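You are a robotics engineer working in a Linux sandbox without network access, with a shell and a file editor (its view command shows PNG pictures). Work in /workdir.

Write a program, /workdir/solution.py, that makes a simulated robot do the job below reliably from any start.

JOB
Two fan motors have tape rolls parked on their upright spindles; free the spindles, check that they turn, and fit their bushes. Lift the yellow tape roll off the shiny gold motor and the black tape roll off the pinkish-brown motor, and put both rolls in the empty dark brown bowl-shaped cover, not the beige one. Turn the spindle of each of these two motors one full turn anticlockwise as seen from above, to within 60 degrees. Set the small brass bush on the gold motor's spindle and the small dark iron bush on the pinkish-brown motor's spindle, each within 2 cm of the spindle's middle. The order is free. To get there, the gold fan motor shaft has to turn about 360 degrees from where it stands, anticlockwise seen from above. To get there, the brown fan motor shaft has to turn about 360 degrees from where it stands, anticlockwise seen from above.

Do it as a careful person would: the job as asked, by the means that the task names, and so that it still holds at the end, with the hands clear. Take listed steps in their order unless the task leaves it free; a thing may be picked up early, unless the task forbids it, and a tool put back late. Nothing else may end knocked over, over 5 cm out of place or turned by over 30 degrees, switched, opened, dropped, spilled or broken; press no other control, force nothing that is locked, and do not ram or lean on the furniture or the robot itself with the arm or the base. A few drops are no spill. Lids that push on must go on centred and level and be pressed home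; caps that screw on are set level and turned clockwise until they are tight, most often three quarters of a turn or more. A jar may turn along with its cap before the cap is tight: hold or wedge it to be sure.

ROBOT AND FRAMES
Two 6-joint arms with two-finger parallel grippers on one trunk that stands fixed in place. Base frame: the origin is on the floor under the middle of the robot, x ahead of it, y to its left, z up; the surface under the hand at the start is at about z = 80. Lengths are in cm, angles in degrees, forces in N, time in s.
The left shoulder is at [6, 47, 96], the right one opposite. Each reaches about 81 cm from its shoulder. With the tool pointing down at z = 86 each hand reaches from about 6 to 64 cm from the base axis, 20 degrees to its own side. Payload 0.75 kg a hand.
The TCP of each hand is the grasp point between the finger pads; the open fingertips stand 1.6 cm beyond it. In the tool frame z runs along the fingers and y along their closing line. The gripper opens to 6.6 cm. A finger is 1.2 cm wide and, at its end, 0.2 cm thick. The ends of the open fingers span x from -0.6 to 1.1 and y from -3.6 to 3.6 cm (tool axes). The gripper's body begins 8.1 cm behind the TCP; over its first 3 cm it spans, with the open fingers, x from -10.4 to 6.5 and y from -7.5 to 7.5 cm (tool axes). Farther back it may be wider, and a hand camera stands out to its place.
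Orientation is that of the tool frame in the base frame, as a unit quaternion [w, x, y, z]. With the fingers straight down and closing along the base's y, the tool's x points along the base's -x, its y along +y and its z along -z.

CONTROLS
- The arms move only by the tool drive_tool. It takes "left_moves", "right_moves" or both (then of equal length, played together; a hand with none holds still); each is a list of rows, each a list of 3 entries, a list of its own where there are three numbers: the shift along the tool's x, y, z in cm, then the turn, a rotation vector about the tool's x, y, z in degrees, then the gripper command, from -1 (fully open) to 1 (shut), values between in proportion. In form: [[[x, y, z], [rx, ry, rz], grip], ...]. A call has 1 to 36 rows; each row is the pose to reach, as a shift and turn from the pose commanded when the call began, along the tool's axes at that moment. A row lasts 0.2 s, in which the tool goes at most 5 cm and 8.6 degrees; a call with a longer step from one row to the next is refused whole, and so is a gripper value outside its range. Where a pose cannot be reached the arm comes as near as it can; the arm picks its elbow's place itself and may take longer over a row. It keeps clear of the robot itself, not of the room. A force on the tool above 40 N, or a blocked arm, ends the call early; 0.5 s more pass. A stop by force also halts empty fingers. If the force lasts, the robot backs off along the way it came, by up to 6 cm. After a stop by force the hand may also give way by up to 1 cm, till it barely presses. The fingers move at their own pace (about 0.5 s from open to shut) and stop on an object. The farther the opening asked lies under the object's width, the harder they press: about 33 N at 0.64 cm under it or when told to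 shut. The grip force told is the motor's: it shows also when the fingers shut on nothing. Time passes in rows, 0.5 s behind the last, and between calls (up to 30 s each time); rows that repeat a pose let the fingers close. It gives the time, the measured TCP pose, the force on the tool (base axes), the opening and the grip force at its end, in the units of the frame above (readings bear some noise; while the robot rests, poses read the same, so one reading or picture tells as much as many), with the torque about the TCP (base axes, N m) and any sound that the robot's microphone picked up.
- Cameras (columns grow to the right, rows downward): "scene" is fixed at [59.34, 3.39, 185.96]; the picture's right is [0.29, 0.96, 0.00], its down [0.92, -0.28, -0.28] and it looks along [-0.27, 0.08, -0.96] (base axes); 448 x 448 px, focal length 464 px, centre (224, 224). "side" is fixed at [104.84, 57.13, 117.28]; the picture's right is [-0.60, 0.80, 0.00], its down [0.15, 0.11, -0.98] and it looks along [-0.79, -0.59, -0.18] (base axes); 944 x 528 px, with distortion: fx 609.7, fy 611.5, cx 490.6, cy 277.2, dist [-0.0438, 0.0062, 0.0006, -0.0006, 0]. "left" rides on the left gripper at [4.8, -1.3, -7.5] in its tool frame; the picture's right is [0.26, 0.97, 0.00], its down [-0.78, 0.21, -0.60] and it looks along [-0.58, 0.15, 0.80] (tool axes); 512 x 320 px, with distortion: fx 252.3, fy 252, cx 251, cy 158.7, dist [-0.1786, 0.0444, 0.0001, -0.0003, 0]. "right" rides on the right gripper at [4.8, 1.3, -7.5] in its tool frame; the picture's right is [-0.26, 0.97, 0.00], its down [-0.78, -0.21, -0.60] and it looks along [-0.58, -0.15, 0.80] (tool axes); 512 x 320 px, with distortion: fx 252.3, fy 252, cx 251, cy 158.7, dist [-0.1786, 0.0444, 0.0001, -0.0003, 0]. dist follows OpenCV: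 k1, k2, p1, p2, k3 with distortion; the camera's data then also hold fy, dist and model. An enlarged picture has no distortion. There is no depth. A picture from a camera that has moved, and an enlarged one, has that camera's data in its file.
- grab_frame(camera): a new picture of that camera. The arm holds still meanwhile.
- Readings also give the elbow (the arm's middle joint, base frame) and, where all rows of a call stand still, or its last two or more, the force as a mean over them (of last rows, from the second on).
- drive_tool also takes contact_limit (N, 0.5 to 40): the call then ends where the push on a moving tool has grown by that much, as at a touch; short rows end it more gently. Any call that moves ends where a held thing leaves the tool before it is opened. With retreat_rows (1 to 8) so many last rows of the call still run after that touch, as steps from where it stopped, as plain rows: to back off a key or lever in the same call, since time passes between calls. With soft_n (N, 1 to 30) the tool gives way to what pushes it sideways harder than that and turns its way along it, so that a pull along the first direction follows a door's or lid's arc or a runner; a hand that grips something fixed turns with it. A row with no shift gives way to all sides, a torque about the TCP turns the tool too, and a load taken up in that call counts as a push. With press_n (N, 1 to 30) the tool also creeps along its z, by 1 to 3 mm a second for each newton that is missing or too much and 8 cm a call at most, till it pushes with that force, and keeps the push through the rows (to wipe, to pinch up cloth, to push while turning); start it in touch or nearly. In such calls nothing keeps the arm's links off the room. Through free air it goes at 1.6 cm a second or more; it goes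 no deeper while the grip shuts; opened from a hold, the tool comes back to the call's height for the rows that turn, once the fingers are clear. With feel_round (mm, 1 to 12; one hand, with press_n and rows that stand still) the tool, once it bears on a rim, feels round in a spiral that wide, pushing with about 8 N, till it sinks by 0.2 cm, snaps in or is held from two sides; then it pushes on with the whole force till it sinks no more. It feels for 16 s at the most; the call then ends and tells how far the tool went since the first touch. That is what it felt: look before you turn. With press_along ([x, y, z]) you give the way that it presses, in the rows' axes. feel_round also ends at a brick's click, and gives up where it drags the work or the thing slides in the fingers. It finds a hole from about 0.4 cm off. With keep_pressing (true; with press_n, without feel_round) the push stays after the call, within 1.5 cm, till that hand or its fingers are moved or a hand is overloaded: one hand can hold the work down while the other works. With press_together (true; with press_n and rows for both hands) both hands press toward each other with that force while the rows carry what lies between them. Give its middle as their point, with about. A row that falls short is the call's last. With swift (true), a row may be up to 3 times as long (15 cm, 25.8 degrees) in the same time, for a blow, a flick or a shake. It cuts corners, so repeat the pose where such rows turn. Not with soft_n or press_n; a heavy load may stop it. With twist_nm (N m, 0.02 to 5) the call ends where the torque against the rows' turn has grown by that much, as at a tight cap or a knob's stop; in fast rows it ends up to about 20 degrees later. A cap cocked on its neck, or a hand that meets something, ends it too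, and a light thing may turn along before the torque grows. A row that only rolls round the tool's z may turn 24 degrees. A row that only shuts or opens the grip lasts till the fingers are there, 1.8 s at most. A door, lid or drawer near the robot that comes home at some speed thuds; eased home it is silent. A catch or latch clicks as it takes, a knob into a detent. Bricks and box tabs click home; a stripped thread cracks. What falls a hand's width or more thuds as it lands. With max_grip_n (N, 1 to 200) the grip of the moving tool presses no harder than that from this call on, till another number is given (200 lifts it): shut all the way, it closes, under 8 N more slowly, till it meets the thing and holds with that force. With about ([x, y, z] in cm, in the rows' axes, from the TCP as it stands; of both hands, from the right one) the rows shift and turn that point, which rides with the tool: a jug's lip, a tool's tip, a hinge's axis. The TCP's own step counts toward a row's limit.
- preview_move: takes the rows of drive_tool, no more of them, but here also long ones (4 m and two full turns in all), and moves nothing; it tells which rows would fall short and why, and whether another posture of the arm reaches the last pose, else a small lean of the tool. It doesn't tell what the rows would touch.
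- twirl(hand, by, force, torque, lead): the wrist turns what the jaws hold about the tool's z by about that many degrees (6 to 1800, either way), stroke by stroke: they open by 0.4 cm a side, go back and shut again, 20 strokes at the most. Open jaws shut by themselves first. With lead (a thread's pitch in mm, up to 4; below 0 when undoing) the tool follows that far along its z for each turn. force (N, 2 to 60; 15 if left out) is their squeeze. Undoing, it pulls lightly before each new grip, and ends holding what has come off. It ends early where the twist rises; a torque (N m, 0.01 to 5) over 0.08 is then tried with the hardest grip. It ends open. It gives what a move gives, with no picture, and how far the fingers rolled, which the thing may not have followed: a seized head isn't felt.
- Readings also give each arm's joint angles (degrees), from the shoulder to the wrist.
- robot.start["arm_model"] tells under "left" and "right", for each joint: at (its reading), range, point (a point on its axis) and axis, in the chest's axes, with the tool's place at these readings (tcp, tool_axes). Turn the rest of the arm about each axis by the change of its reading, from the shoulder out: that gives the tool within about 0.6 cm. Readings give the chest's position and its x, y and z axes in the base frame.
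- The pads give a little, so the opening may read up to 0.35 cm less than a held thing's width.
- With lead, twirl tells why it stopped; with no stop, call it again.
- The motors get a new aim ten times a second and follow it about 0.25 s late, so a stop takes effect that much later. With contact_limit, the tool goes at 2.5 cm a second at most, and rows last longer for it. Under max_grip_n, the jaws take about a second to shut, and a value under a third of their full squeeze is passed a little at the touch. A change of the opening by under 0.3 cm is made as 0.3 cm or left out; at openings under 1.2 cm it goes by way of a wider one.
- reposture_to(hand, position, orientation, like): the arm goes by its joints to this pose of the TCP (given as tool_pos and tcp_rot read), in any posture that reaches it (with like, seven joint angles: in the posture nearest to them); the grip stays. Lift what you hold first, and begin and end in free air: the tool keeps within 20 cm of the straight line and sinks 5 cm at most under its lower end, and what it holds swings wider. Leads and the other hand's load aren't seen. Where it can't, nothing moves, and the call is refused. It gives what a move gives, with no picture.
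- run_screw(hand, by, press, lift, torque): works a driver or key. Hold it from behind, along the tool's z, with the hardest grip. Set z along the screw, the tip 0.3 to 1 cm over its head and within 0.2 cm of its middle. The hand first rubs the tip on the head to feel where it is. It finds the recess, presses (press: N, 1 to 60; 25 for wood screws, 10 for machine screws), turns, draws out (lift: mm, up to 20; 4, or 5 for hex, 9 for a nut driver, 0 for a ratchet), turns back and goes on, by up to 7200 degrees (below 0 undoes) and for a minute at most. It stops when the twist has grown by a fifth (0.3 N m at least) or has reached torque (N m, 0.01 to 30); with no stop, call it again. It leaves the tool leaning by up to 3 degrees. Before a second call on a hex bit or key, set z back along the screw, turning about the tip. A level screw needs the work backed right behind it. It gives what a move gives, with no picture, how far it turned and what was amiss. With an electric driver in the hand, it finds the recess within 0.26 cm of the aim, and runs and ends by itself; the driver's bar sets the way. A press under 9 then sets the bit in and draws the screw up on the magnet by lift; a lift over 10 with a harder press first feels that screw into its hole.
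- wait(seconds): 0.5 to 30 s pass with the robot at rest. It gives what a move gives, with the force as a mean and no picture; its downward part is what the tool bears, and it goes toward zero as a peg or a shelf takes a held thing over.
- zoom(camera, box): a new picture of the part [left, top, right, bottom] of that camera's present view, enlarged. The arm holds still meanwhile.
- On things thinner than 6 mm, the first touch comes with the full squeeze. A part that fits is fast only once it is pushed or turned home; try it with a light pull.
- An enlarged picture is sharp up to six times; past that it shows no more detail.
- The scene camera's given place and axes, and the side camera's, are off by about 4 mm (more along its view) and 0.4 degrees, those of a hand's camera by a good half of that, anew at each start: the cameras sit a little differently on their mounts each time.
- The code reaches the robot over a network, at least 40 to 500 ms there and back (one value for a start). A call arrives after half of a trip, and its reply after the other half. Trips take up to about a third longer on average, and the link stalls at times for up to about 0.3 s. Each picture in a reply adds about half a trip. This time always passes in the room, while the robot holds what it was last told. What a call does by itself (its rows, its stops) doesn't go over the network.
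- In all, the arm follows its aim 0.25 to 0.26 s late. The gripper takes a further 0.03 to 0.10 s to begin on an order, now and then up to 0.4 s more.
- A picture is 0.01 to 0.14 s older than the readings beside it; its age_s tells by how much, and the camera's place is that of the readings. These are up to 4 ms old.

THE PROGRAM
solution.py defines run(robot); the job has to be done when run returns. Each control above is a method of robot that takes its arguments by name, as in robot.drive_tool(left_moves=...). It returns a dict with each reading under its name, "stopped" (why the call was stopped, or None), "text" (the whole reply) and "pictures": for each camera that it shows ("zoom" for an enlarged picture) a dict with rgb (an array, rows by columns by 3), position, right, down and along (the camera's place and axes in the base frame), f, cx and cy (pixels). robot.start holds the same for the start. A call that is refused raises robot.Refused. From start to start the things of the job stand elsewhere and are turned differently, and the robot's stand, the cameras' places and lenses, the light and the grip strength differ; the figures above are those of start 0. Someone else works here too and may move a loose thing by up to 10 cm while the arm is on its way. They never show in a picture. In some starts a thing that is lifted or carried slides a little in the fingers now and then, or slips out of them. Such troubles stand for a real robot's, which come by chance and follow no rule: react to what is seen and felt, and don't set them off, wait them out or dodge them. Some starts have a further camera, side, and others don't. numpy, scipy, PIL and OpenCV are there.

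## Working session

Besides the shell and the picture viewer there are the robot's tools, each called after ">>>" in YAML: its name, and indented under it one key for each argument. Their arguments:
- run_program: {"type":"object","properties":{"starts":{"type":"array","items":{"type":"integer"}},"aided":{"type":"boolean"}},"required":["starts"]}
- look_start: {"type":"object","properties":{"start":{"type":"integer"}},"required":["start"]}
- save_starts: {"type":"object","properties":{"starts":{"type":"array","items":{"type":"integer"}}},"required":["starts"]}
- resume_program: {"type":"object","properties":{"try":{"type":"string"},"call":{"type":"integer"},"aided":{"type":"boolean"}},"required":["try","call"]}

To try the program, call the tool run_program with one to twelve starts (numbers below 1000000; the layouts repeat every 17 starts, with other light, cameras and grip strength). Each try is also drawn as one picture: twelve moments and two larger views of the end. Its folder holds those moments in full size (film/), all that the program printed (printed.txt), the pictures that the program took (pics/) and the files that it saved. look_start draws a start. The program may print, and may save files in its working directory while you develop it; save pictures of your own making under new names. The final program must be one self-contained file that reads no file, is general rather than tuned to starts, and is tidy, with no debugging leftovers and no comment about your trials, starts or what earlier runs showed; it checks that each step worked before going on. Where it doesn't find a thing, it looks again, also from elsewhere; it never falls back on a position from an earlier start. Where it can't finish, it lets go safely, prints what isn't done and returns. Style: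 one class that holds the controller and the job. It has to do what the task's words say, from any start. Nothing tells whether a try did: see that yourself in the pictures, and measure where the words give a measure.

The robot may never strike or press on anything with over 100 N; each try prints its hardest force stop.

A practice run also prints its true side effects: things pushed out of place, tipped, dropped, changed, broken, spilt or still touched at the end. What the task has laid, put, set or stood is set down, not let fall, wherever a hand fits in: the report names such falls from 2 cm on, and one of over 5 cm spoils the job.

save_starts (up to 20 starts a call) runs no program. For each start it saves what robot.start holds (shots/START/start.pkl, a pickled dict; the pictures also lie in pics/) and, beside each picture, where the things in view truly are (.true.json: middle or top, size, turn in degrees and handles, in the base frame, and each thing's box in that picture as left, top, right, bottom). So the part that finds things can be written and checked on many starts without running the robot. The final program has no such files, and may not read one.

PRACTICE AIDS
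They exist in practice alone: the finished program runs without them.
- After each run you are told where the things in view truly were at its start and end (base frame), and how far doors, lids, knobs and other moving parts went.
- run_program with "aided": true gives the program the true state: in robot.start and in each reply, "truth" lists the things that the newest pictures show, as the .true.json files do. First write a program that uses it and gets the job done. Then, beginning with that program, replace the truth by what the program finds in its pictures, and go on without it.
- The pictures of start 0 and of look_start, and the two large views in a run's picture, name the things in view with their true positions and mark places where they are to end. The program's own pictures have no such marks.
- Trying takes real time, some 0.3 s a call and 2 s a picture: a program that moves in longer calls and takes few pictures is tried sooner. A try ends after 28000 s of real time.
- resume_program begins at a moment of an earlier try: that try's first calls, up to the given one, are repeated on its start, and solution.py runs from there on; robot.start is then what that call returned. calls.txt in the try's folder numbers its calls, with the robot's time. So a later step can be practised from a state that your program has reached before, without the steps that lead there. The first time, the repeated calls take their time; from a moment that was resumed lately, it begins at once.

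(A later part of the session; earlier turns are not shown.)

```bash
cd /workdir; sed -n 1,420p dev/job.py
```

```text
def circle(centre, axis, r, z, count=40):
    u, v = across(axis)
    t = np.linspace(0, 2 * np.pi, count, endpoint=False)[:, None]
    return centre + z * axis + r * (np.cos(t) * u + np.sin(t) * v)


def body(shape, pose):
    """Points on the edges of a thing in a pose."""
    return np.vstack([circle(pose["centre"], pose["axis"], r, z) for r, z in shape["rings"]])


def middle_of(shape, pose):
    return pose["centre"] + 0.5 * shape["height"] * pose["axis"]


def merit(pose):
    """How surely a fit is right: more matched edge counts for more."""
    return (pose["match"] - 0.3) * np.sqrt(pose["points"])


def support(pose):
    """The normal of what a thing lies on, as its own axis tells it."""
    axis = pose["axis"]
    return axis * np.sign(axis[2]) if abs(axis[2]) > 0.8 else UP


def colour_of(pic, shape, pose):
    r, z = shape["paint"]
    uv = project(pic, circle(pose["centre"], pose["axis"], r, z if pose["axis"][2] > 0.8 else 0.5 * z))[None]
    seen = sample(pic["clear"], uv)[0] > 0.99
    return np.median(sample(pic["colour"], uv)[0][seen], 0) + 1 if seen.sum() > 4 else None


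def looks_like(name, pic, pose, lenient=False):
    """Whether the colour at a pose suits the named thing, judged against the picture's
    brightness. If lenient, it only has to be not plainly wrong."""
    colour = colour_of(pic, SHAPES[name], pose)
    if colour is None:
        return lenient
    red, blue, light = colour[0] / colour[1], colour[2] / colour[1], colour[1] / pic["grey"]
    brassy = (0.815 - blue) / 0.05 + np.log(light / 1.25) / 0.35
    return {"yellow roll": red < 1.25 and (blue < 0.65 or colour[1] - colour[2] > 58),
            "black roll": blue > 0.7 and red < 1.3 and light < (2.3 if lenient else 1.3),
            "brass bush": brassy > (-1 if lenient else 0.3) and red < 1.35 and blue > 0.55,
            "iron bush": brassy < (1 if lenient else 0.3) and 0.96 < red < 1.4 and blue < 1.04,
            "cover": lenient or (light < 1.65 and blue > 0.8),
            "gold motor": lenient or (light > 1.6 and blue < 0.93),
            "brown motor": lenient or (light < 1.75 and blue > 0.82 and red > 1.07)}[name]


def hide(pic, pts):
    """Marks the part of a picture that a convex body covers as unusable."""
    uv = project(pic, pts)
    uv = uv[np.isfinite(uv).all(1)].clip(-2e4, 2e4).astype(np.int32)
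    if len(uv) > 2:
        hull = cv2.convexHull(uv)
        cv2.fillConvexPoly(pic["clear"], hull, 0)
        cv2.polylines(pic["clear"], [hull], True, 0, 5)


def finger(side, opening):
    """Points over the surface of one finger, in the tool frame."""
    tip = FINGER_EDGES[0][[0, 1, 1, 0]]
    t = np.linspace(0, 1, 24)[:, None, None]
    pts = (tip + t * (FINGER_ROOT - tip)).reshape(-1, 3)
    return (pts + [0, opening / 2, 0]) * [1, side, 1]


def turn_between(a, b):
    """The least rotation that takes direction a to direction b."""
    cross = np.cross(a, b)
    size = np.linalg.norm(cross)
    return Rotation.from_rotvec(cross / max(size, 1e-9) * np.arctan2(size, a @ b)).as_matrix()


def attitude(heading, lean, axis=UP):
    """Tool axes for fingers that point down the axis and lean out towards the heading."""
    return turn_between(UP, axis) @ Rotation.from_euler("ZY", [heading, 180 - lean], degrees=True).as_matrix()


def lean_of(axis):
    """The lean of the tool at which a thing with this axis in the tool frame is upright."""
    return float(np.degrees(np.arctan2(-axis[0], -axis[2])))


def level(heading):
    return np.array([np.cos(np.radians(heading)), np.sin(np.radians(heading)), 0.0])


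def angle_between(a, b):
    return float(np.degrees(np.arccos(np.clip(a @ b, -1, 1))))


def jacobian(model, angles):
    """The shift of the fingertips and the turn of the tool for a degree of each joint."""
    rot, shift, axes, points = np.eye(3), np.zeros(3), [], []
    for i, angle in zip(JOINTS, angles):
        axis, point = rot @ model["axis"][i], rot @ model["point"][i] + shift
        turn = Rotation.from_rotvec(axis * (angle - model["at"][i]), degrees=True).as_matrix()
        rot, shift = turn @ rot, turn @ (shift - point) + point
        axes.append(axis)
        points.append(point)
    tip = rot @ (model["tcp"] + TIP @ model["tool_axes"]) + shift
    return np.hstack([np.radians(np.cross(axes, tip - points)), axes]).T


def difference(pose, other):
    """The shift and turn that lead from one (place, axes) to another."""
    return np.r_[other[0] - pose[0], Rotation.from_matrix(other[1] @ pose[1].T).as_rotvec(degrees=True)]


def advanced(pose, step):
    return pose[0] + step[:3], Rotation.from_rotvec(step[3:], degrees=True).as_matrix() @ pose[1]


class SpindleJob:
    SIDES = {"left": ("gold motor", "yellow roll", "brass bush"),
             "right": ("brown motor", "black roll", "iron bush")}

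    def __init__(self, robot):
        self.robot = robot
        self.now = dict(robot.start)
        self.model = self.now["arm_model"]
        chest = np.array(self.now["chest position"])
        self.shoulder = {h: chest + self.model[h]["point"][1] for h in self.SIDES}
        self.aim = {h: self.reading(h) for h in self.SIDES}
        self.tilt_error = {h: np.zeros(3) for h in self.SIDES}
        self.lag = {h: LAG.copy() for h in self.SIDES}
        self.grip = {h: -1.0 for h in self.SIDES}
        self.held = {h: None for h in self.SIDES}
        self.lens = dict(robot.start["pictures"])
        self.mount, self.mount_error, self.grey = {}, {}, {}
        for hand in self.SIDES:
            tip, rot = self.reading(hand)
            pic = self.lens[hand]
            self.mount[hand] = rot.T @ (pic["position"] - tip), rot.T @ self.camera_axes(pic)
            self.mount_error[hand] = np.zeros(3)
        self.where = {}
        self.offset = {h: np.zeros(3) for h in self.SIDES}
        self.spindle = {}
        self.turned = {h: 0.0 for h in self.SIDES}
        self.lifted, self.laid, self.freed = set(), set(), set()
        self.cover_side = None
        self.before = prepare(self.lens["scene"])
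        self.bench_edge = np.inf

    # ---- moving

    def call(self, control, **args):
        reply = getattr(self.robot, control)(**args)
        self.now.update(reply)
        return reply

    def reading(self, hand):
        """The fingertips' place and the tool's axes as the arm reads them."""
        w, x, y, z = self.now[f"{hand}_tcp_rot"]
        rot = Rotation.from_quat([x, y, z, w]).as_matrix()
        return self.now[f"{hand}_tool_pos"] + rot @ TIP, rot

    def skew(self, hand, tip):
        """The rotation from the axes that the arm reads to the true ones; it swings with the arm."""
        swing = Rotation.from_euler("z", self.heading(hand, tip), degrees=True)
        return Rotation.from_rotvec(swing.apply(self.tilt_error[hand])).as_matrix()

    def tip(self, hand):
        return self.reading(hand)[0]

    def axes(self, hand):
        tip, rot = self.reading(hand)
        return self.skew(hand, tip) @ rot

    def opening(self, hand):
        return self.now[f"{hand}_gripper_width"]

    def follow(self, hand, path, touching=False, planar=False):
        """Drives through poses (fingertip place, tool axes). Each joint is commanded ahead by as
        much as friction makes it trail; planar leaves the joints that work sideways at rest."""
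        model, (middle, band) = self.model[hand], self.lag[hand]
        path = [(tip, self.skew(hand, tip).T @ axes) for tip, axes in path]
        if max(self.stretch(hand, *pose) for pose in path) > max(FULL_REACH, self.stretch(hand, *self.reading(hand))):
            raise RuntimeError(f"the {hand} hand cannot reach so far")
        last, aims = self.reading(hand), [self.aim[hand]]
        angles = np.array(self.now[f"{hand}_joint angles"])[JOINTS]
        way, pending = np.zeros(6), np.zeros(6)
        working = PITCHING if planar else np.ones(6, bool)
        resting = np.where(working, np.linalg.solve(jacobian(model, angles), difference(last, aims[0])), middle)
        for pose in path:
            moves = jacobian(model, angles)
            change = np.linalg.solve(moves, difference(last, pose))
            angles, pending, last = angles + change, pending + change, pose
            way = np.where(working & (abs(pending) > LEAST), np.sign(pending), way)
            pending[way * pending > 0] = 0
            aim = advanced(pose, moves @ np.where(way == 0, resting, middle + way * band))
            step = difference(aims[-1], aim)
            count = int(max(np.linalg.norm(step[:3]) / 4.5, np.linalg.norm(step[3:]) / 8.4)) + 1
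            aims += [advanced(aims[-1], step * (k + 1) / count) for k in range(count)]
        for first in range(1, len(aims), 36):
            tip, rot = self.aim[hand]
            rows = [[(rot.T @ (place - axes @ TIP - tip) + TIP).tolist(),
                     Rotation.from_matrix(rot.T @ axes).as_rotvec(degrees=True).tolist(), self.grip[hand]]
                    for place, axes in aims[first:first + 36]]
            reply = self.call("drive_tool", **{f"{hand}_moves": rows})
            stopped = reply["stopped"] or ("out of reach" if "out of reach" in reply["text"] else None)
            reached = self.reading(hand)
            self.aim[hand] = reached if stopped else aims[first:first + 36][-1]
            self.check_hold(hand)
            if stopped:
                raise RuntimeError(f"the {hand} hand was stopped: {stopped}")
        if not touching:
            trail = np.linalg.solve(moves, difference(reached, self.aim[hand]))
            self.trails(hand, way, trail, angles)
            surprise = abs(way) * np.clip(trail - middle - way * band, -1, 1)
            middle += 0.4 * surprise
            band[:] = np.maximum(band + 0.12 * way * surprise, 0.5 * LAG[1])

    def trails(self, *things):
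        pass

    def check_hold(self, hand):
        held = self.held[hand]
        if held and self.opening(hand) < 1.2 * SHAPES[held["name"]]["radius"]:
            self.held[hand] = None
            raise RuntimeError(f"the {held['name']} slipped out of the fingers")

    def line(self, hand, tip, axes, pace=4.0):
        start, rot = self.tip(hand), self.axes(hand)
        turn = Rotation.from_matrix(axes @ rot.T).as_rotvec()
        count = 1.5 * max(np.linalg.norm(tip - start) / pace, np.degrees(np.linalg.norm(turn)) / 8)
        count = int(np.clip(np.ceil(count), 1, 36))
        ease = [t * t * (3 - 2 * t) for t in np.arange(1, count + 1) / count]
        return [(start + t * (tip - start), Rotation.from_rotvec(t * turn).as_matrix() @ rot) for t in ease]

    def move(self, hand, tip, axes=None, within=1.0, pace=4.0, touching=False):
        """Takes the fingertips to a place, correcting till they are within so much of it."""
        axes = self.axes(hand) if axes is None else axes
        for _ in range(3 if touching else 7):
            self.follow(hand, self.line(hand, tip, axes, pace), touching)
            miss = np.linalg.norm(self.tip(hand) - tip)
            if miss < within:
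                return
        if miss > within + 0.5:
            raise RuntimeError(f"the {hand} hand stays {miss:.1f} cm short")

    def swivel(self, hand, distance):
        """Shifts the fingertips a little to the arm's left by turning its first joint alone."""
        pivot, start = self.shoulder[hand], self.tip(hand)
        left, radius = level(self.heading(hand, start) + 90), np.linalg.norm((start - pivot)[:2])
        for _ in range(4):
            short = distance - (self.tip(hand) - start) @ left
            if abs(short) < 0.025:
                break
            turn = Rotation.from_rotvec(short / radius * UP).as_matrix()
            self.follow(hand, [(pivot + turn @ (self.tip(hand) - pivot), turn @ self.axes(hand))] * 2)

    def travel(self, hand, tip, axes, height, within=1.0):
        """Moves to a place by a way that keeps the fingertips at least at a height."""
        here = self.tip(hand)
        if np.linalg.norm((tip - here)[:2]) > 3:
            if here[2] < height - 0.5:
                self.move(hand, np.r_[here[:2], height], within=1.5)
            if tip[2] < height - 0.5:
                self.move(hand, np.r_[tip[:2], height], axes, within=1.5)
        self.move(hand, tip, axes, within)

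    def jaws(self, hand, opening):
        grip = float(np.clip(1 - 2 * opening / FULL_OPENING, -1, 1))
        if grip != self.grip[hand]:
            self.grip[hand] = grip
            self.call("drive_tool", **{f"{hand}_moves": [[[0, 0, 0], [0, 0, 0], grip]]})

    def heading(self, hand, place):
        out = place - self.shoulder[hand]
        return float(np.degrees(np.arctan2(out[1], out[0])))

    def stretch(self, hand, tip, axes):
        """How far the wrist is from the shoulder in this pose."""
        return np.linalg.norm(tip - axes @ (TIP + [0, 0, WRIST]) - self.shoulder[hand])

    def lean_for(self, hand, tip, swing=0):
        """The least outward lean that brings a place within easy reach."""
        for lean in range(0, MOST_LEAN, 2):
            if self.stretch(hand, tip, attitude(self.heading(hand, tip) + swing, lean)) <= EASY_REACH:
                return lean
        return MOST_LEAN

    def hover(self, hand, tip):
        """Takes the open hand over the things on the bench to a place to look from."""
        self.travel(hand, tip, attitude(self.heading(hand, tip), self.lean_for(hand, tip)), BENCH + 14)
        self.jaws(hand, FULL_OPENING)

    def park(self, hand):
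        """Takes a hand up and out of the fixed camera's view of the bench, and there sets the
        arm's command anew."""
        place = np.r_[(self.shoulder[hand] + (20 if hand == "left" else 23) * level(20))[:2], BENCH + 31]
        here, axes = self.tip(hand), attitude(20, 0)
        if np.linalg.norm(here - place) < 3:
            return
        if here[2] < BENCH + 13:
            self.move(hand, np.r_[here[:2], min(here[2] + 5, BENCH + 14)], within=2.5)
            here = np.r_[(here - 2 * level(self.heading(hand, here)))[:2], BENCH + 15]
            self.move(hand, here, attitude(self.heading(hand, here), self.lean_for(hand, here)), within=2.5)
        self.move(hand, place, axes, within=2.5)
        x, y, z, w = Rotation.from_matrix(axes).as_quat()
        reply = self.call("reposture_to", hand=hand, position=(place - axes @ TIP).tolist(),
                          orientation=[w, x, y, z], like=self.now[f"{hand}_joint angles"])
        self.aim[hand] = self.reading(hand) if reply["stopped"] else (place, axes)

    def stand_back(self):
        for hand in self.SIDES:
            if not self.held[hand] and self.opening(hand) < 3.5:
                self.jaws(hand, 4.0)
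            self.park(hand)

    # ---- seeing

    @staticmethod
    def camera_axes(pic):
        return np.stack([pic["right"], pic["down"], pic["along"]], 1)

    def place_camera(self, pic, hand, tip, axes):
        """Gives a hand's picture the camera's place and axes for a true pose of the tool."""
        pic["tool"] = tip - axes @ TIP, axes
        pic["position"] = tip + axes @ (self.mount[hand][0] + self.mount_error[hand])
        pic["right"], pic["down"], pic["along"] = (axes @ self.mount[hand][1]).T

    def picture(self, camera, around=None, size=None, bare=False):
        """A new picture; with around and size (cm), enlarged to that part of the room."""
        if around is None:
            pic = self.lens[camera] = self.call("grab_frame", camera=camera)["pictures"][camera]
        else:
            view = dict(self.lens[camera])
            if camera in self.SIDES:
                self.place_camera(view, camera, self.tip(camera), self.axes(camera))
            frame = np.array(view["rgb"].shape[1::-1], float)
            half = 0.5 * size * view["f"] / np.linalg.norm(around - view["position"]) * frame / frame[1]
            half = np.clip(half, frame / 14, frame / 2.2)
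            middle = np.clip(np.nan_to_num(project(view, around)), half, frame - half)
            box = np.r_[middle - half, middle + half].round().astype(int).tolist()
            pic = self.call("zoom", camera=camera, box=box)["pictures"]["zoom"]
        pic = prepare(pic)
        if around is None or camera not in self.grey:
            self.grey[camera] = float(np.median(pic["colour"][..., 1]))
        pic["grey"] = self.grey[camera]
        if camera in self.SIDES:
            rot = self.camera_axes(pic) @ self.mount[camera][1].T
            tip = pic["position"] - rot @ self.mount[camera][0]
            self.place_camera(pic, camera, tip, self.skew(camera, tip) @ rot)
            pos, rot = pic["tool"]
            for side in () if bare else (-1, 1):
                hide(pic, pos + finger(side, self.opening(camera)) @ rot.T)
        return pic

    def calibrate(self, hand):
        """Finds where the hand camera truly sits by fitting the outline of the open fingers."""
        pic = self.picture(hand, bare=True)
        pos, rot = pic["tool"]
        ends = np.vstack([(FINGER_EDGES + [0, self.opening(hand) / 2, 0]) * [1, side, 1] for side in (-1, 1)]) @ rot.T
        t = np.linspace(0.12, 0.88, 18)[:, None, None]
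        pts = pos + (ends[:, 0] + t * (ends[:, 1] - ends[:, 0])).reshape(-1, 3)
        tangents = np.tile(unit(ends[:, 1] - ends[:, 0]), (len(t), 1))
        shift, random = np.zeros(3), np.random.default_rng(0)
        spread = np.r_[[0.5] * 3, [1e-5] * 3]
        for reach, window, scatter in ((32, 6, 0.3), (12, 3, 0.06), (6, 1.5, 0.02)):
            edges = nearby_edges(pic, pts + shift, tangents, pos, reach)
            if edges is None:
                return
            seeds = random.normal(size=(120, 6)) * np.r_[[scatter] * 3, 0, 0, 0]
            motion, share = best_motion(edges, np.r_[-shift, 0, 0, 0], spread, seeds, window)
            shift = shift + motion[:3]
        if share > 0.5:
            self.mount_error[hand] = self.mount_error[hand] - rot.T @ shift
        self.note("calibrate", hand, self.mount_error[hand], share)

    def note(self, *things):
        pass

    def could_stand(self, name, place):
        """Whether a place is on the bench, within a hand's reach and, for a small thing, off the motors."""
        motors = [pose["centre"] for other, pose in self.where.items() if "motor" in other and SHAPES[name]["radius"] < 4]
        return (place[0] > STAND_FRONT and all(np.linalg.norm((place - motor)[:2]) > 8 for motor in motors)
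                and any(np.linalg.norm((place - shoulder)[:2]) < FULL_REACH + 12 for shoulder in self.shoulder.values()))

    def survey(self, name, camera):
        """Searches a camera's view of the bench for an upright thing; gives its pose or None."""
        shape, fixed = SHAPES[name], camera == "scene"
        if "motor" in name:
            shape = dict(shape, rings=shape["rings"][:2] + shape["rings"][-2:])
        views = [(self.picture(camera), HALVES.mean(0), 45)]
        if fixed and shape["radius"] < 4:
            views += [(self.picture(camera, middle, 50), middle, 25) for middle in HALVES]
        found = [(score, place) for pic, middle, span in views
                 for place, score in candidates(pic, shape, middle + shape.get("level", 0) * UP, span, 30)
                 if self.could_stand(name, place) and looks_like(name, pic, {"centre": place, "axis": UP})]
        tried, poses = [], []
        for score, place in sorted(found, key=lambda f: -f[0]):
            if len(tried) == 7 or any(pose["match"] > 0.58 for pose in poses):
                break
            if all(np.linalg.norm(place - other) > 1.5 for other in tried):
                tried.append(place)
                close = self.picture(camera, place + 0.5 * shape["height"] * UP, 2 * shape["radius"] + 4)
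                for centre, _ in candidates(close, shape, place, 1.5, 1):
                    pose = fit(close, shape, centre, UP, *((0.6, 0.5) if fixed else (1.5, 3)))
                    self.note("survey", name, camera, score, centre, pose and pose["match"], pose and colour_of(close, shape, pose), close["grey"])
                    if pose and pose["match"] > 0.45 and looks_like(name, close, pose):
                        poses.append({"centre": centre, "axis": UP, "match": pose["match"]})
        return max(poses, key=lambda pose: pose["match"], default=None)

    def recognise(self, pic, name, place, span, least=0.45):
        """The pose of a thing that may lie any way up near a place, or None."""
        shape = SHAPES[name]
        poses = any_pose(pic, shape, place + 0.6 * shape["height"] * UP, span,
                         lambda pose: looks_like(name, pic, pose, lenient=True))
        poses = [p for p in poses if p["match"] > least and p["in_view"] > 0.6]
        best = max(poses, key=merit, default=None)
        if best:
            self.note("recognise", name, middle_of(shape, best), best["axis"], best["match"], best["points"], colour_of(pic, shape, best), pic["grey"])
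        if best and "roll" in name and best["axis"][2] < 0:
            best.update(centre=best["centre"] + shape["height"] * best["axis"], axis=-best["axis"])
```

```bash
cd /workdir; sed -n 420,900p dev/job.py
```

```text
            best.update(centre=best["centre"] + shape["height"] * best["axis"], axis=-best["axis"])
        return best

    def search(self, name):
        """Looks for a fallen thing where the fixed camera's view has changed."""
        shape, pic, cell = SHAPES[name], self.picture("scene"), 0.3
        grid = np.stack(np.meshgrid(np.arange(STAND_FRONT, 75, cell), np.arange(-42, 58, cell), 0.0), -1)[:, :, 0]
        grid[..., 2] = self.ground(grid)
        gain = np.median(pic["tone"], (0, 1)) / np.median(self.before["tone"], (0, 1))
        change = np.linalg.norm(cv2.GaussianBlur(pic["tone"] - gain * self.before["tone"], (0, 0), 0.8), axis=2)
        change = sample(np.float32(change), project(pic, grid + 0.6 * shape["height"] * UP))
        change = np.minimum(change, 2.0)
        width = 0.6 * shape["radius"] / cell
        blobs = cv2.GaussianBlur(change, (0, 0), width) - cv2.GaussianBlur(change, (0, 0), 3 * width)
        peaks = np.argwhere((blobs >= cv2.dilate(blobs, np.ones((15, 15), np.uint8))) & (blobs > 0.2))
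        found = []
        for i, j in sorted(peaks, key=lambda p: -blobs[p[0], p[1]])[:5]:
            self.note("change", grid[i, j], float(blobs[i, j]))
            close = self.picture("scene", grid[i, j], 2 * shape["radius"] + 5)
            found.append(self.recognise(close, name, grid[i, j], shape["radius"], 0.55))
        return max(filter(None, found), key=merit, default=None)

    def ground(self, places):
        """The height of what is known to lie under places, spindles apart."""
        top = np.full(places.shape[:-1], BENCH)
        for name in {"cover", "gold motor", "brown motor"} & set(self.where):
            centre = self.where[name]["centre"]
            r = np.linalg.norm((places - centre)[..., :2], axis=-1)
            for r0, r1, z in SHAPES[name]["bulk"]:
                top = np.where((r0 == 0) & (1 < r1) & (r < r1), np.maximum(top, centre[2] + z), top)
        return top

    def sightings(self, name):
        """Looks for a thing in one way after another: with the fixed camera, then with the hands'."""
        self.stand_back()
        if name in self.lifted:
            yield self.search(name)
        yield self.survey(name, "scene")
        for inwards in (60, 25):
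            for hand, side in (("right", 1), ("left", -1)):
                if not self.held[hand]:
                    self.hover(hand, np.r_[(self.shoulder[hand] + 28 * level(side * inwards))[:2], BENCH + 20])
                    pose = self.survey(name, hand)
                    self.park(hand)
                    yield pose

    def locate(self, name):
        """Where a thing is, roughly: as last seen, or else by a new search."""
        if name not in self.where:
            pose = self.where[name] = self.need(next(filter(None, self.sightings(name)), None), name)
            self.bench_edge = min(self.bench_edge, pose["centre"][0] - SHAPES[name]["radius"])
        return self.where[name]["centre"]

    def spot(self, pic, name, guess, span, tilt=4.0, shape=None, slack=0.4, least=0.42):
        """The pose of a thing in a hand picture, within span of a guess, or None."""
        shape = shape or SHAPES[name]
        starts = [guess["centre"]]
        if span:
            starts += [c for c, _ in candidates(pic, shape, guess["centre"], span, 3)]
        poses = [fit(pic, shape, c, guess["axis"], slack, tilt) for c in starts]
        poses = [p for p in poses if p and p["match"] > least and p["in_view"] > 0.2 and looks_like(name, pic, p, lenient=True)]
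        best = max(poses, key=lambda p: p["match"] - 0.08 * np.linalg.norm((p["centre"] - guess["centre"])[:2]), default=None)
        if best:
            self.note("spot", name, best["centre"], np.degrees(best["axis"][:2]), best["match"], best["in_view"], colour_of(pic, shape, best), pic["grey"])
        return best

    def need(self, pose, name):
        if pose is None:
            self.where.pop(name, None)
            raise RuntimeError(f"the {name} is not where it was looked for")
        return pose

    def spindle_shape(self, motor, load=None):
        shape = dict(SHAPES[motor])
        shape["marks"] = [(0.44, shape["height"]), (0.7, shape["height"])]
        if load:
            shape["solid"] = shape["solid"] + SHAPES[load]["solid"]
        return shape

    def view_motor(self, hand, loaded=False):
        """Looks at this hand's whole motor, whose upright axis also shows how far the tool is
        tilted from its reading. Gives the motor's pose and the picture."""
        motor, roll, _ = self.SIDES[hand]
        shape = self.spindle_shape(motor, roll if loaded else None)
        pose = {"centre": self.locate(motor), "axis": UP}
        heading = self.heading(hand, pose["centre"])
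        self.hover(hand, pose["centre"] - 7 * level(heading) + 9 * UP)
        self.calibrate(hand)
        for _ in range(3):
            pic = self.picture(hand)
            pose = self.need(self.spot(pic, motor, dict(pose, axis=UP), 4, shape=shape), motor)
            if angle_between(pose["axis"], UP) < 0.7:
                break
            self.tilt_error[hand] += Rotation.from_euler("z", -heading, degrees=True).apply(np.cross(pose["axis"], UP))
        self.spindle[hand] = pose
        return pose, pic

    def view_spindle(self, hand, guess, span=1.2, tilt=1.5, load=None):
        """Looks closely at the spindle under the hand, and at what the hand holds."""
        motor = self.SIDES[hand][0]
        pic = self.picture(hand, guess["centre"] + (0.55 * SHAPES[motor]["height"] + 0.3) * UP, 8.5)
        held = self.held[hand] and self.in_hand(hand, pic)
        pose = self.spot(pic, motor, guess, span, tilt, self.spindle_shape(motor, load))
        self.spindle[hand] = self.need(pose, motor)
        return pose, held, pic

    def in_hand(self, hand, pic):
        """Measures the held thing in the tool frame and hides it in the picture."""
        self.check_hold(hand)
        held = self.held[hand]
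        pos, rot = pic["tool"]
        guess = {"centre": pos + rot @ held["centre"], "axis": rot @ held["axis"]}
        pose = self.spot(pic, held["name"], guess, 0, tilt=6, slack=0.6, least=0.36)
        if pose:
            held["centre"], held["axis"] = rot.T @ (pose["centre"] - pos), rot.T @ pose["axis"]
            self.note("in hand", held["centre"], np.degrees(held["axis"][:2]))
        shape, shown = SHAPES[held["name"]], pose or guess
        hide(pic, body(shape, shown))
        return shown

    # ---- handling

    def strain(self, hand, name, tip, axes):
        """How badly a pose suits the hand: for want of reach, or of room among the known things."""
        opening = SHAPES[name]["opening"]
        pts = np.vstack([finger(side, opening)[::3] for side in (-1, 1)] + [GRIPPER_BODY]) - TIP
        wanted = np.clip(-0.5 * pts[:, 2], 0.2, 1.5)
        pts = tip + pts @ axes.T
        gaps = [pts[:, 2] - BENCH + 0.3, np.maximum(pts[:, 0] - STAND_FRONT, pts[:, 2] - STAND_TOP)]
        for other, pose in self.where.items():
            r = np.linalg.norm((pts - pose["centre"])[:, :2], axis=1)
            gaps += [np.maximum(np.maximum(r - r1, r0 - r), pts[:, 2] - pose["centre"][2] - top)
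                     for r0, r1, top in SHAPES[other]["bulk"] if other != name]
        far = self.stretch(hand, tip + 2 * UP, axes) - EASY_REACH
        return 4 * np.maximum(wanted - gaps, 0).max(1).sum() + max(far, 0) + 10 * max(far - 3, 0)

    def grip_point(self, name, pose, axes):
        """Where the fingertips go to hold a thing as deep as what it lies on allows."""
        shape, up = SHAPES[name], support(pose)
        waist = pose["centre"] + 0.6 * shape["height"] * pose["axis"]
        room = ((waist - body(shape, pose)) @ up).max() - 0.3 - 0.5 * abs(axes[:, 0] @ up)
        return waist + axes[:, 2] * min(room / -(axes[:, 2] @ up), 0.8)

    def best_grip(self, hand, name, pose, leans):
        """The heading and lean that suit the hand best for taking a thing, with their cost. An
        upright thing is taken at one of the leans, a fallen one so that it can be turned upright."""
        out, up, axis = self.heading(hand, pose["centre"]), support(pose), pose["axis"]
        swings = range(-90, 91, 15)
        if abs(axis[2]) <= 0.8:
            along = (np.degrees(np.arctan2(axis[1], axis[0])) - out + 90) % 180 - 90
            swings = [s for s in (along - 180, along, along + 180) if abs(s) < 115]
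        choices = []
        for swing in swings:
            for lean in leans if axis[2] > 0.8 else TURNING_LEANS:
                axes = attitude(out + swing, lean, up)
                needed = lean_of(axes.T @ axis)
                left = max(needed - TURNING_LEANS[-1], TURNING_LEANS[0] - needed, 0)
                cost = self.strain(hand, name, self.grip_point(name, pose, axes), axes)
                choices.append((cost + abs(swing) / 60 + abs(lean) / 15 + left / 5, out + swing, lean))
        self.note("grip", hand, np.array(min(choices)) - [0, out, 0])
        return min(choices)

    def pick(self, hand, name, pose, heading, lean, clear):
        """Grips a thing across its outside and lifts it by clear; gives the pose it had."""
        shape, upright = SHAPES[name], pose["axis"][2] > 0.98
        for _ in range(3):
            axes = attitude(heading, lean, support(pose))
            self.move(hand, self.grip_point(name, pose, axes) + (clear - 0.3) * support(pose), axes, within=0.3)
            pic = self.picture(hand, middle_of(shape, pose), 2 * shape["radius"] + 2.5)
            seen = self.spot(pic, name, pose, 1.5, tilt=2) if upright else self.spot(pic, name, pose, 0, tilt=6, slack=1.0)
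            last, pose = pose, self.need(seen, name)
            if np.linalg.norm(pose["centre"] - last["centre"]) < 0.8 and angle_between(pose["axis"], last["axis"]) < 2.5:
                break
        up = support(pose)
        axes = attitude(heading, lean, up)
        axes = turn_between(axes[:, 1], unit(axes[:, 1] - (axes[:, 1] @ pose["axis"]) * pose["axis"])) @ axes
        tip = self.grip_point(name, pose, axes)
        self.jaws(hand, shape["opening"])
        self.move(hand, tip + (((body(shape, pose) - tip) @ up).max() + 0.5) * up, axes, within=0.2, pace=1.5)
        self.move(hand, tip, axes, within=0.3, pace=0.5, touching=True)
        tip, axes = self.tip(hand), self.axes(hand)
        self.jaws(hand, 0)
        self.note("gripped", name, self.opening(hand))
        if not 1.2 * shape["radius"] < self.opening(hand) < 2 * shape["radius"] + 0.3:
            self.jaws(hand, shape["opening"])
            self.need(None, name)
        self.held[hand] = {"name": name, "centre": axes.T @ (pose["centre"] - tip) * [1, 0, 1] + TIP, "axis": axes.T @ pose["axis"]}
        self.where.pop(name, None)
        self.lifted.add(name)
        self.move(hand, self.tip(hand) + clear * UP, axes, pace=1.0)
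        return pose

    def fetch(self, hand, name, leans):
        """Picks a loose thing up from where it lies."""
        shape, rough = SHAPES[name], self.where[name]
        place = middle_of(shape, rough) - 0.5 * shape["height"] * UP
        self.hover(hand, place - 3 * level(self.heading(hand, place)) + 12 * UP)
        pose = rough
        for span, least in ((4, 0.3), (1, 0.45)):
            foot = middle_of(shape, pose) - 0.5 * shape["height"] * UP
            pic = self.picture(hand, middle_of(shape, pose), 2 * shape["radius"] + 2.5 * span)
            if name in self.lifted:
                pose = self.need(self.recognise(pic, name, foot, span, least), name)
            else:
                pose = self.need(self.spot(pic, name, pose, span, tilt=2, least=least), name)
        shift = middle_of(shape, rough) - middle_of(shape, pose)
        _, heading, lean = self.best_grip(hand, name, dict(pose, centre=pose["centre"] + np.clip(shift, -1, 1) * [1, 1, 0]), leans)
        self.move(hand, middle_of(shape, pose) + 7 * UP, attitude(heading, lean, support(pose)))
        self.jaws(hand, shape["opening"])
        self.pick(hand, name, pose, heading, lean, 3.0 if pose["axis"][2] > 0.8 else 2 * shape["radius"] + 1)
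        self.in_hand(hand, self.picture(hand, self.tip(hand), 2 * shape["radius"] + 2.5))

    def set_down(self, hand, taker):
        """Puts the held thing, as near upright as the hand can turn it, on a clear part of the
        bench that the taker's hand reaches."""
        held = self.held[hand]
        name, shape = held["name"], SHAPES[held["name"]]
        ends = sorted(self.where[motor]["centre"][1] for motor, _, _ in self.SIDES.values() if motor in self.where)
        spots = np.array([[x, y, BENCH] for x in self.bench_edge + np.arange(6, 28, 3) for y in np.arange(ends[0] - 9, ends[-1] - 8, 3)])
        room = np.min([np.linalg.norm((spots - pose["centre"])[:, :2], axis=1) - SHAPES[other]["radius"]
                       for other, pose in self.where.items()], 0) - shape["radius"]
        needed, choices = lean_of(held["axis"]), []
        for spot, free in zip(spots, room):
            out = self.heading(hand, spot)
            if free < 1.5 or np.linalg.norm((spot - self.shoulder[taker])[:2]) > EASY_REACH + 10:
                continue
            for lean in sorted(TURNING_LEANS, key=lambda lean: abs(lean - needed))[:7:2]:
                for swing in range(-90, 91, 30):
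                    cost = self.strain(hand, name, spot + UP, attitude(out + swing, lean)) + abs(lean - needed) / 5
                    cost += abs(swing) / 60 + max(6 - free, 0) / 2 + np.linalg.norm(spot - self.tip(hand)) / 15
                    choices.append((cost, tuple(spot), out + swing, lean))
        cost, spot, heading, lean = min(choices, default=(np.inf, None, None, None))
        if cost > 15 + abs(needed) / 5:
            raise RuntimeError(f"there is no room to put the {name} down")
        self.note("set down", name, cost, np.array(spot), heading - self.heading(hand, np.array(spot)), lean, needed)
        axes = attitude(heading, lean)
        pose = {"centre": axes @ (held["centre"] - TIP), "axis": axes @ held["axis"]}
        lowest = min(body(shape, pose)[:, 2].min(), -0.7 * abs(axes[2, 0]))
        tip = spot - middle_of(shape, pose) * [1, 1, 0] + (0.15 - lowest) * UP
        here = self.tip(hand)
        height = self.ground(np.linspace(here, tip, 20)).max() + 2 * shape["radius"] + 4
        self.move(hand, np.r_[here[:2], max(here[2], height)], within=1.5)
        self.move(hand, np.r_[tip[:2], height], attitude(self.heading(hand, tip), max(lean, 0)), within=1.5)
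        self.move(hand, tip + 3 * UP, axes)
        self.move(hand, tip, axes, within=0.4, pace=0.6, touching=True)
        self.release(hand, 6)
        self.where[name] = {"centre": np.array(spot), "axis": UP}

    def take(self, hand, name, least_lean):
        """Gets a loose thing into the hand, upright and well gripped. A fallen thing is set
        upright first, and one that is out of reach is brought nearer by the other hand."""
        shape, leans = SHAPES[name], range(least_lean, MOST_LEAN + 1, 2)
        other = next(h for h in self.SIDES if h != hand)
        for _ in range(6):
            if self.held[other]:
                self.set_down(other, hand)
                self.park(other)
            self.locate(name)
            own = self.best_grip(hand, name, self.where[name], leans)[0]
            if own > CRAMPED and self.best_grip(other, name, self.where[name], range(0, MOST_LEAN + 1, 4))[0] < own - 6:
                self.park(hand)
                if other not in self.spindle:
                    self.view_motor(other, loaded=True)
                self.fetch(other, name, range(0, MOST_LEAN + 1, 4))
                continue
            self.fetch(hand, name, leans)
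            held = self.held[hand]
            waist = held["centre"] + 0.6 * shape["height"] * held["axis"] - TIP
            if least_lean - 8 < lean_of(held["axis"]) < MOST_LEAN + 6 and abs(waist[0]) < 0.6 and waist[2] < 0.15:
                return
            self.set_down(hand, hand)
        raise RuntimeError(f"the {name} cannot be gripped well")

    def carrying(self, hand, centre, axis, heading):
        """The hand pose that puts the held thing at centre along axis."""
        held = self.held[hand]
        axes = attitude(heading, lean_of(held["axis"]), axis)
        axes = turn_between(axes @ held["axis"], axis) @ axes
        return centre + axes @ (TIP - held["centre"]), axes

    def release(self, hand, rise):
        self.held[hand] = None
        self.jaws(hand, self.opening(hand) + 1.0)
        self.move(hand, self.tip(hand) + rise * UP, pace=1.5)

    # ---- the job

    def lift_roll(self, hand, least_lean):
        """Takes the roll off its spindle. Tells whether it was there: one that has slipped may not be."""
        motor, roll, _ = self.SIDES[hand]
        spindle, pic = self.view_motor(hand, loaded=True)
        pose = self.spot(pic, roll, spindle, 1.5, tilt=0.5)
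        if pose is None and roll in self.lifted:
            return False
        self.need(pose, roll)
        self.freed.discard(hand)
        self.offset[hand] = spindle["centre"] - self.locate(motor)
        lean = max(least_lean, self.lean_for(hand, pose["centre"] + 4 * UP))
        pose = self.pick(hand, roll, pose, self.heading(hand, pose["centre"]), lean, SHAPES[motor]["height"] + 1.0)
        self.offset[hand] = pose["centre"] - self.locate(motor)
        return True

    def in_cover(self, roll, pose, cover):
        offset = middle_of(SHAPES[roll], pose) - cover
        return np.linalg.norm(offset[:2]) < 4.5 and offset[2] < SHAPES["cover"]["height"]

    def stow_roll(self, hand):
        """Lays the roll in the cover, each roll on its own side."""
        roll = self.SIDES[hand][1]
        cover = self.locate("cover")
        if self.cover_side is None:
            self.cover_side = self.heading("right", cover)
        side = self.cover_side + (180 if hand == "left" else 0)
        towards = self.heading(hand, cover)
        towards += (side - towards + 90) % 180 - 90
        offset = (3.0 if hand == "left" else 2.3) * level(side)
        lean = self.lean_for(hand, cover + offset + 7 * UP)
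        if not self.held[hand] and (roll in self.laid or not self.lift_roll(hand, lean)):
            self.freed.add(hand)
            self.locate(roll)
            if not self.in_cover(roll, self.where[roll], cover):
                self.laid.discard(roll)
            elif roll in self.laid or self.best_grip(hand, roll, self.where[roll], [lean])[0] > CRAMPED:
                return
            else:
                self.laid.add(roll)
            self.take(hand, roll, lean)
        self.freed.add(hand)
        self.travel(hand, *self.carrying(hand, cover + self.offset[hand] - 5.5 * level(towards) + 7 * UP, UP, towards), BENCH + 9)
        pic = self.picture(hand)
        self.in_hand(hand, pic)
        cover = {"centre": cover + self.offset[hand], "axis": UP}
        cover = self.need(self.spot(pic, "cover", cover, 0, tilt=1.2, slack=1.2), "cover")
        self.move(hand, *self.carrying(hand, cover["centre"] + 0.7 * offset + 5.8 * UP, cover["axis"], towards), within=0.4)
        pic = self.picture(hand)
        self.in_hand(hand, pic)
        cover = self.need(self.spot(pic, "cover", cover, 0, tilt=1.2, slack=0.8), "cover")
        centre, axis = cover["centre"], cover["axis"]
        self.laid.add(roll)
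        offset = turn_between(UP, axis) @ offset
        self.move(hand, *self.carrying(hand, centre + 0.9 * offset + 5.2 * axis, axis, towards), within=0.3, pace=1.0)
        path = [self.carrying(hand, centre + share * offset + height * axis, axis, towards)
                for share, height in ((0.92, 4.8), (0.96, 4.2), (1, 3.6), (1, 3.0), (1, 2.4), (1, 2.0), (1, 1.8))]
        self.follow(hand, path, touching=True)
        self.note("placed", self.tip(hand) - path[-1][0], self.now[f"{hand}_contact_force"])
        self.release(hand, 5)
        self.jaws(hand, FULL_OPENING)
        self.move(hand, centre + offset - 4 * level(towards) + 10 * UP, within=1.5)
        pose = self.recognise(self.picture(hand), roll, centre + offset + UP, 3)
        if not (pose and self.in_cover(roll, pose, centre)):
            raise RuntimeError(f"the {roll} is not seen in the cover")
        self.where[roll] = pose

    def turn_spindle(self, hand):
        motor = self.SIDES[hand][0]
        top = SHAPES[motor]["height"]
        pose, _ = self.view_motor(hand)
        heading = self.heading(hand, pose["centre"])
        lean = self.lean_for(hand, pose["centre"] + (top + 1) * UP, 45)
        self.move(hand, pose["centre"] + (top + 1.5) * pose["axis"], attitude(heading, lean, pose["axis"]), within=0.3)
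        self.jaws(hand, 4.0)
        pose = self.view_spindle(hand, pose)[0]
        axis, hold = pose["axis"], pose["centre"] + (top - 1.2) * pose["axis"]
        self.move(hand, hold, attitude(heading, lean, axis), within=0.2, pace=1.0)
        while self.turned[hand] < 345:
            stroke = min(92, 362 - self.turned[hand])
            self.move(hand, hold, attitude(heading - stroke / 2, lean, axis), within=0.12)
            self.jaws(hand, 0)
            self.note("spindle", self.opening(hand), self.now[f"{hand}_contact_force"])
            if not 1.0 < self.opening(hand) < 1.9:
                raise RuntimeError(f"the fingers missed the {motor}'s spindle")
            tip, before = self.tip(hand), self.axes(hand)
            try:
                self.follow(hand, [(tip, Rotation.from_rotvec(a * axis, degrees=True).as_matrix() @ before)
                                   for a in np.linspace(0, stroke, 19)[1:]], touching=True)
            finally:
                self.turned[hand] += Rotation.from_matrix(self.axes(hand) @ before.T).as_rotvec(degrees=True) @ axis
                self.note("turned", self.turned[hand], self.opening(hand), self.now[f"{hand}_contact_force"], self.tip(hand) - tip)
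                self.jaws(hand, 4.0)
        self.move(hand, hold + 3 * axis, attitude(heading, lean, axis), pace=1.5)
        self.view_spindle(hand, pose)

    def bush_offset(self, hand, span=0.0):
        """How far the held bush's foot is from the spindle's top: outwards, to the left and up."""
        spindle, bush, _ = self.view_spindle(hand, self.spindle[hand], span, 1.0 if span else 0.3)
        axis, top = spindle["axis"], SHAPES[self.SIDES[hand][0]]["height"]
        left = unit(np.cross(axis, level(self.heading(hand, spindle["centre"]))))
        offset = np.array([np.cross(left, axis), left, axis]) @ (bush["centre"] - spindle["centre"] - top * axis)
        self.note("offset", offset, np.degrees(np.array([np.cross(left, axis), left]) @ bush["axis"]))
        return offset

    def over_spindle(self, hand, out, up, tilt):
        """The hand pose that holds the bush's foot so far out from the spindle's top and above it,
        with its near edge dipped by tilt."""
        spindle = self.spindle[hand]
        top, heading = SHAPES[self.SIDES[hand][0]]["height"], self.heading(hand, spindle["centre"])
        axis = Rotation.from_rotvec(-tilt * level(heading + 90), degrees=True).apply(spindle["axis"])
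        return self.carrying(hand, spindle["centre"] + top * spindle["axis"] + out * level(heading) + up * UP, axis, heading)

    def thread(self, hand):
        """Hooks the tilted bush over the spindle's near edge, slides it home and rights it.
        Tells whether the spindle has entered."""
        self.move(hand, *self.over_spindle(hand, -HOOK, 0.6, HOOK_TILT), within=0.35, pace=0.8)
        for _ in range(4):
            out, aside, up = self.bush_offset(hand)
            if abs(aside) < 0.05:
                break
            self.swivel(hand, -aside)
        tip, axes = self.tip(hand), self.axes(hand)
        foot = tip + axes @ (self.held[hand]["centre"] - TIP)
        heading = self.heading(hand, tip)
        stages = [(out + t * (-HOOK - out), up + t * (-0.3 - up), 0) for t in np.linspace(0, 1, 5)[1:]]
        stages += [(HOOK * (2 * t - 1), -0.3 - 0.15 * t, 0) for t in np.linspace(0, 1, 7)[1:]]
        stages += [(HOOK * (1 - t), -0.45 - 0.5 * t, HOOK_TILT * t) for t in np.linspace(0, 1, 8)[1:]]
        path = []
        for along, height, righted in stages:
            turn = Rotation.from_rotvec(righted * level(heading + 90), degrees=True).as_matrix()
            path.append((foot + (along - out) * level(heading) + (height - up) * UP + turn @ (tip - foot), turn @ axes))
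        self.follow(hand, path, touching=True, planar=True)
        after = self.bush_offset(hand)
        self.note("THREAD", np.array([out, aside, up]), "->", after, self.now[f"{hand}_contact_force"])
        return after[2] < -0.3 and np.hypot(*after[:2]) < 0.2

    def seated(self, hand):
        """Looks whether the bush sits at the foot of its spindle."""
        motor, _, bush = self.SIDES[hand]
        place = self.spindle[hand]["centre"]
        self.hover(hand, place - level(self.heading(hand, place)) + (SHAPES[motor]["height"] + 2.5) * UP)
        spindle, _, pic = self.view_spindle(hand, self.spindle[hand], 0.8, 1.0, bush)
        pose = self.spot(pic, bush, spindle, 0, tilt=1)
        self.note("SEAT", pose and pose["centre"] - spindle["centre"], pose and pose["match"])
        return pose is not None and np.linalg.norm(pose["centre"] - spindle["centre"]) < 0.5

    def fit_bush(self, hand):
        motor, _, bush = self.SIDES[hand]
        top = SHAPES[motor]["height"]
        if not self.held[hand]:
            if hand not in self.spindle:
                self.view_motor(hand)
            if bush in self.lifted and self.seated(hand):
                return
            self.take(hand, bush, self.lean_for(hand, self.spindle[hand]["centre"] + (top + 1) * UP))
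        self.travel(hand, *self.over_spindle(hand, -0.6, 1.4, HOOK_TILT), self.spindle[hand]["centre"][2] + top + 1.4)
        self.bush_offset(hand, 0.8)
        for _ in range(5):
            if self.thread(hand):
                break
            self.move(hand, *self.over_spindle(hand, -0.4, 1.0, 0.5 * HOOK_TILT), within=0.5, pace=0.8)
            self.bush_offset(hand)
        else:
            raise RuntimeError(f"the {bush} does not go on to the spindle")
        self.follow(hand, self.line(hand, *self.over_spindle(hand, 0, 0.1 - top, 0), pace=0.6), touching=True)
        self.release(hand, top + 1)
        if not self.seated(hand):
            raise RuntimeError(f"the {bush} is not seated")

    def look_round(self):
        for name in ("gold motor", "brown motor", "cover", "brass bush", "iron bush"):
            self.locate(name)

    def let_go(self):
        for hand in self.SIDES:
            if self.held[hand]:
                self.set_down(hand, hand)
                self.park(hand)

    def attempt(self, step, *args):
        """Tries a step till it works, standing back to look afresh after each trouble."""
        for tries in range(TRIES):
            try:
                self.stand_back()
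                if not tries:
                    self.before = self.picture("scene")
                step(*args)
                return True
            except (RuntimeError, ValueError, self.robot.Refused) as trouble:
                print(f"Trouble: {trouble}.")
                self.note("TROUBLE", trouble)
        return False

    def run(self):
```

```bash
cd /workdir; sed -n 898,920p dev/job.py; cat dev/x5.py; cat dev/sm.py; cat dev/edlib.py
```

```text
        return False

    def run(self):
        self.attempt(self.look_round)
        for hand, (motor, roll, bush) in self.SIDES.items():
            for step, goal in ((self.stow_roll, f"putting the {roll} in the cover"),
                               (self.turn_spindle, f"turning the {motor}'s spindle"),
                               (self.fit_bush, f"fitting the {bush}")):
                ready = (step == self.stow_roll or hand in self.freed) and not any(self.held.values())
                if not (ready and self.attempt(step, hand)):
                    print(f"Not done: {goal}.")
                    self.attempt(self.let_go)
        self.attempt(self.let_go)


def run(robot):
    SpindleJob(robot).run()


_rng = np.random.default_rng()
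_c0 = SpindleJob.call
_LEFT = {'yellow roll': 1, 'black roll': 1, 'brass bush': 1, 'iron bush': 1}
_BUDGET = {}
def _drop(self, control, **args):
    if control == 'drive_tool':
        hand = 'left' if 'left_moves' in args else 'right'
        held = self.held[hand]; rows = args[hand + '_moves']
        if held and _LEFT[held['name']] > 0:
            n = held['name']
            _BUDGET.setdefault(n, int(_rng.integers(3, 26 if 'roll' in n else 30)))
            if _BUDGET[n] < len(rows):
                k = _BUDGET.pop(n); _LEFT[n] -= 1
                g = max(-1.0, 1 - 2 * (self.opening(hand) + 0.7) / 6.6)
                for r in rows[k:]: r[2] = g
                self.note('DROP', n, k, len(rows))
                reply = _c0(self, control, **args)
                _c0(self, control, **{hand + '_moves': [[[0, 0, 0], [0, 0, 0], g]] * 2})
                r2 = _c0(self, control, **{hand + '_moves': [[[0, 0, 0], [0, 0, 0], 1.0]]})
                return dict(r2, stopped=reply['stopped'])
            _BUDGET[n] -= len(rows)
    return _c0(self, control, **args)
SpindleJob.call = _drop
SpindleJob.turn_spindle = lambda self, hand: self.view_spindle(hand, self.view_motor(hand)[0])
"""margins per run"""
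import sys,re,glob,collections,numpy as np
for r in sys.argv[1:]:
    M=collections.defaultdict(list);ev=[];sv=[]
    for l in open(r+'/notes.txt'):
        m=re.match(r'\[(\d+) \d+s\] spot (\w+ ?\w*) \[.*?\] \[.*?\] ([\d.]+) ([\d.]+)',l)
        if m: M[m[2].strip()].append(float(m[3]))
        m=re.match(r'\[(\d+) \d+s\] survey (.*?) (scene|left|right) ([\d.]+) \[.*?\] ([\d.]+|None)',l)
        if m: sv.append(m[2][:2]+m[5][1:])
        m=re.match(r'\[(\d+) \d+s\] recognise (\w+ ?\w*) \[.*?\] \[.*?\] ([\d.]+)',l)
        if m: ev.append('rec:'+m[2][:2]+m[3][1:])
        if 'THREAD' in l:
            a=re.findall(r'\[([^\[\]]*)\]',l);ev.append('T[%s]'%a[2])
        if 'TROUB' in l or 'set down' in l or 'STOP' in l or 'DROP' in l: ev.append(re.sub(r' \d+s','',l.strip())[:60])
    print(r.split('/')[-1],'|',' '.join(sv),'|',' '.join('%s%.2f'%(k[:3],min(v)) for k,v in M.items()),'|',' '.join(ev))
class Ed:
    def __init__(s,p): s.p=p; s.s=open(p).read()
    def rep(s,a,b,n=1):
        assert s.s.count(a)>=1,a
        assert n==0 or s.s.count(a)==n,(a,s.s.count(a))
        s.s=s.s.replace(a,b)
    def between(s,a,b,new):
        i=s.s.index(a);j=s.s.index(b,i);s.s=s.s[:i]+new+s.s[j:]
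    def save(s): open(s.p,'w').write(s.s)
```

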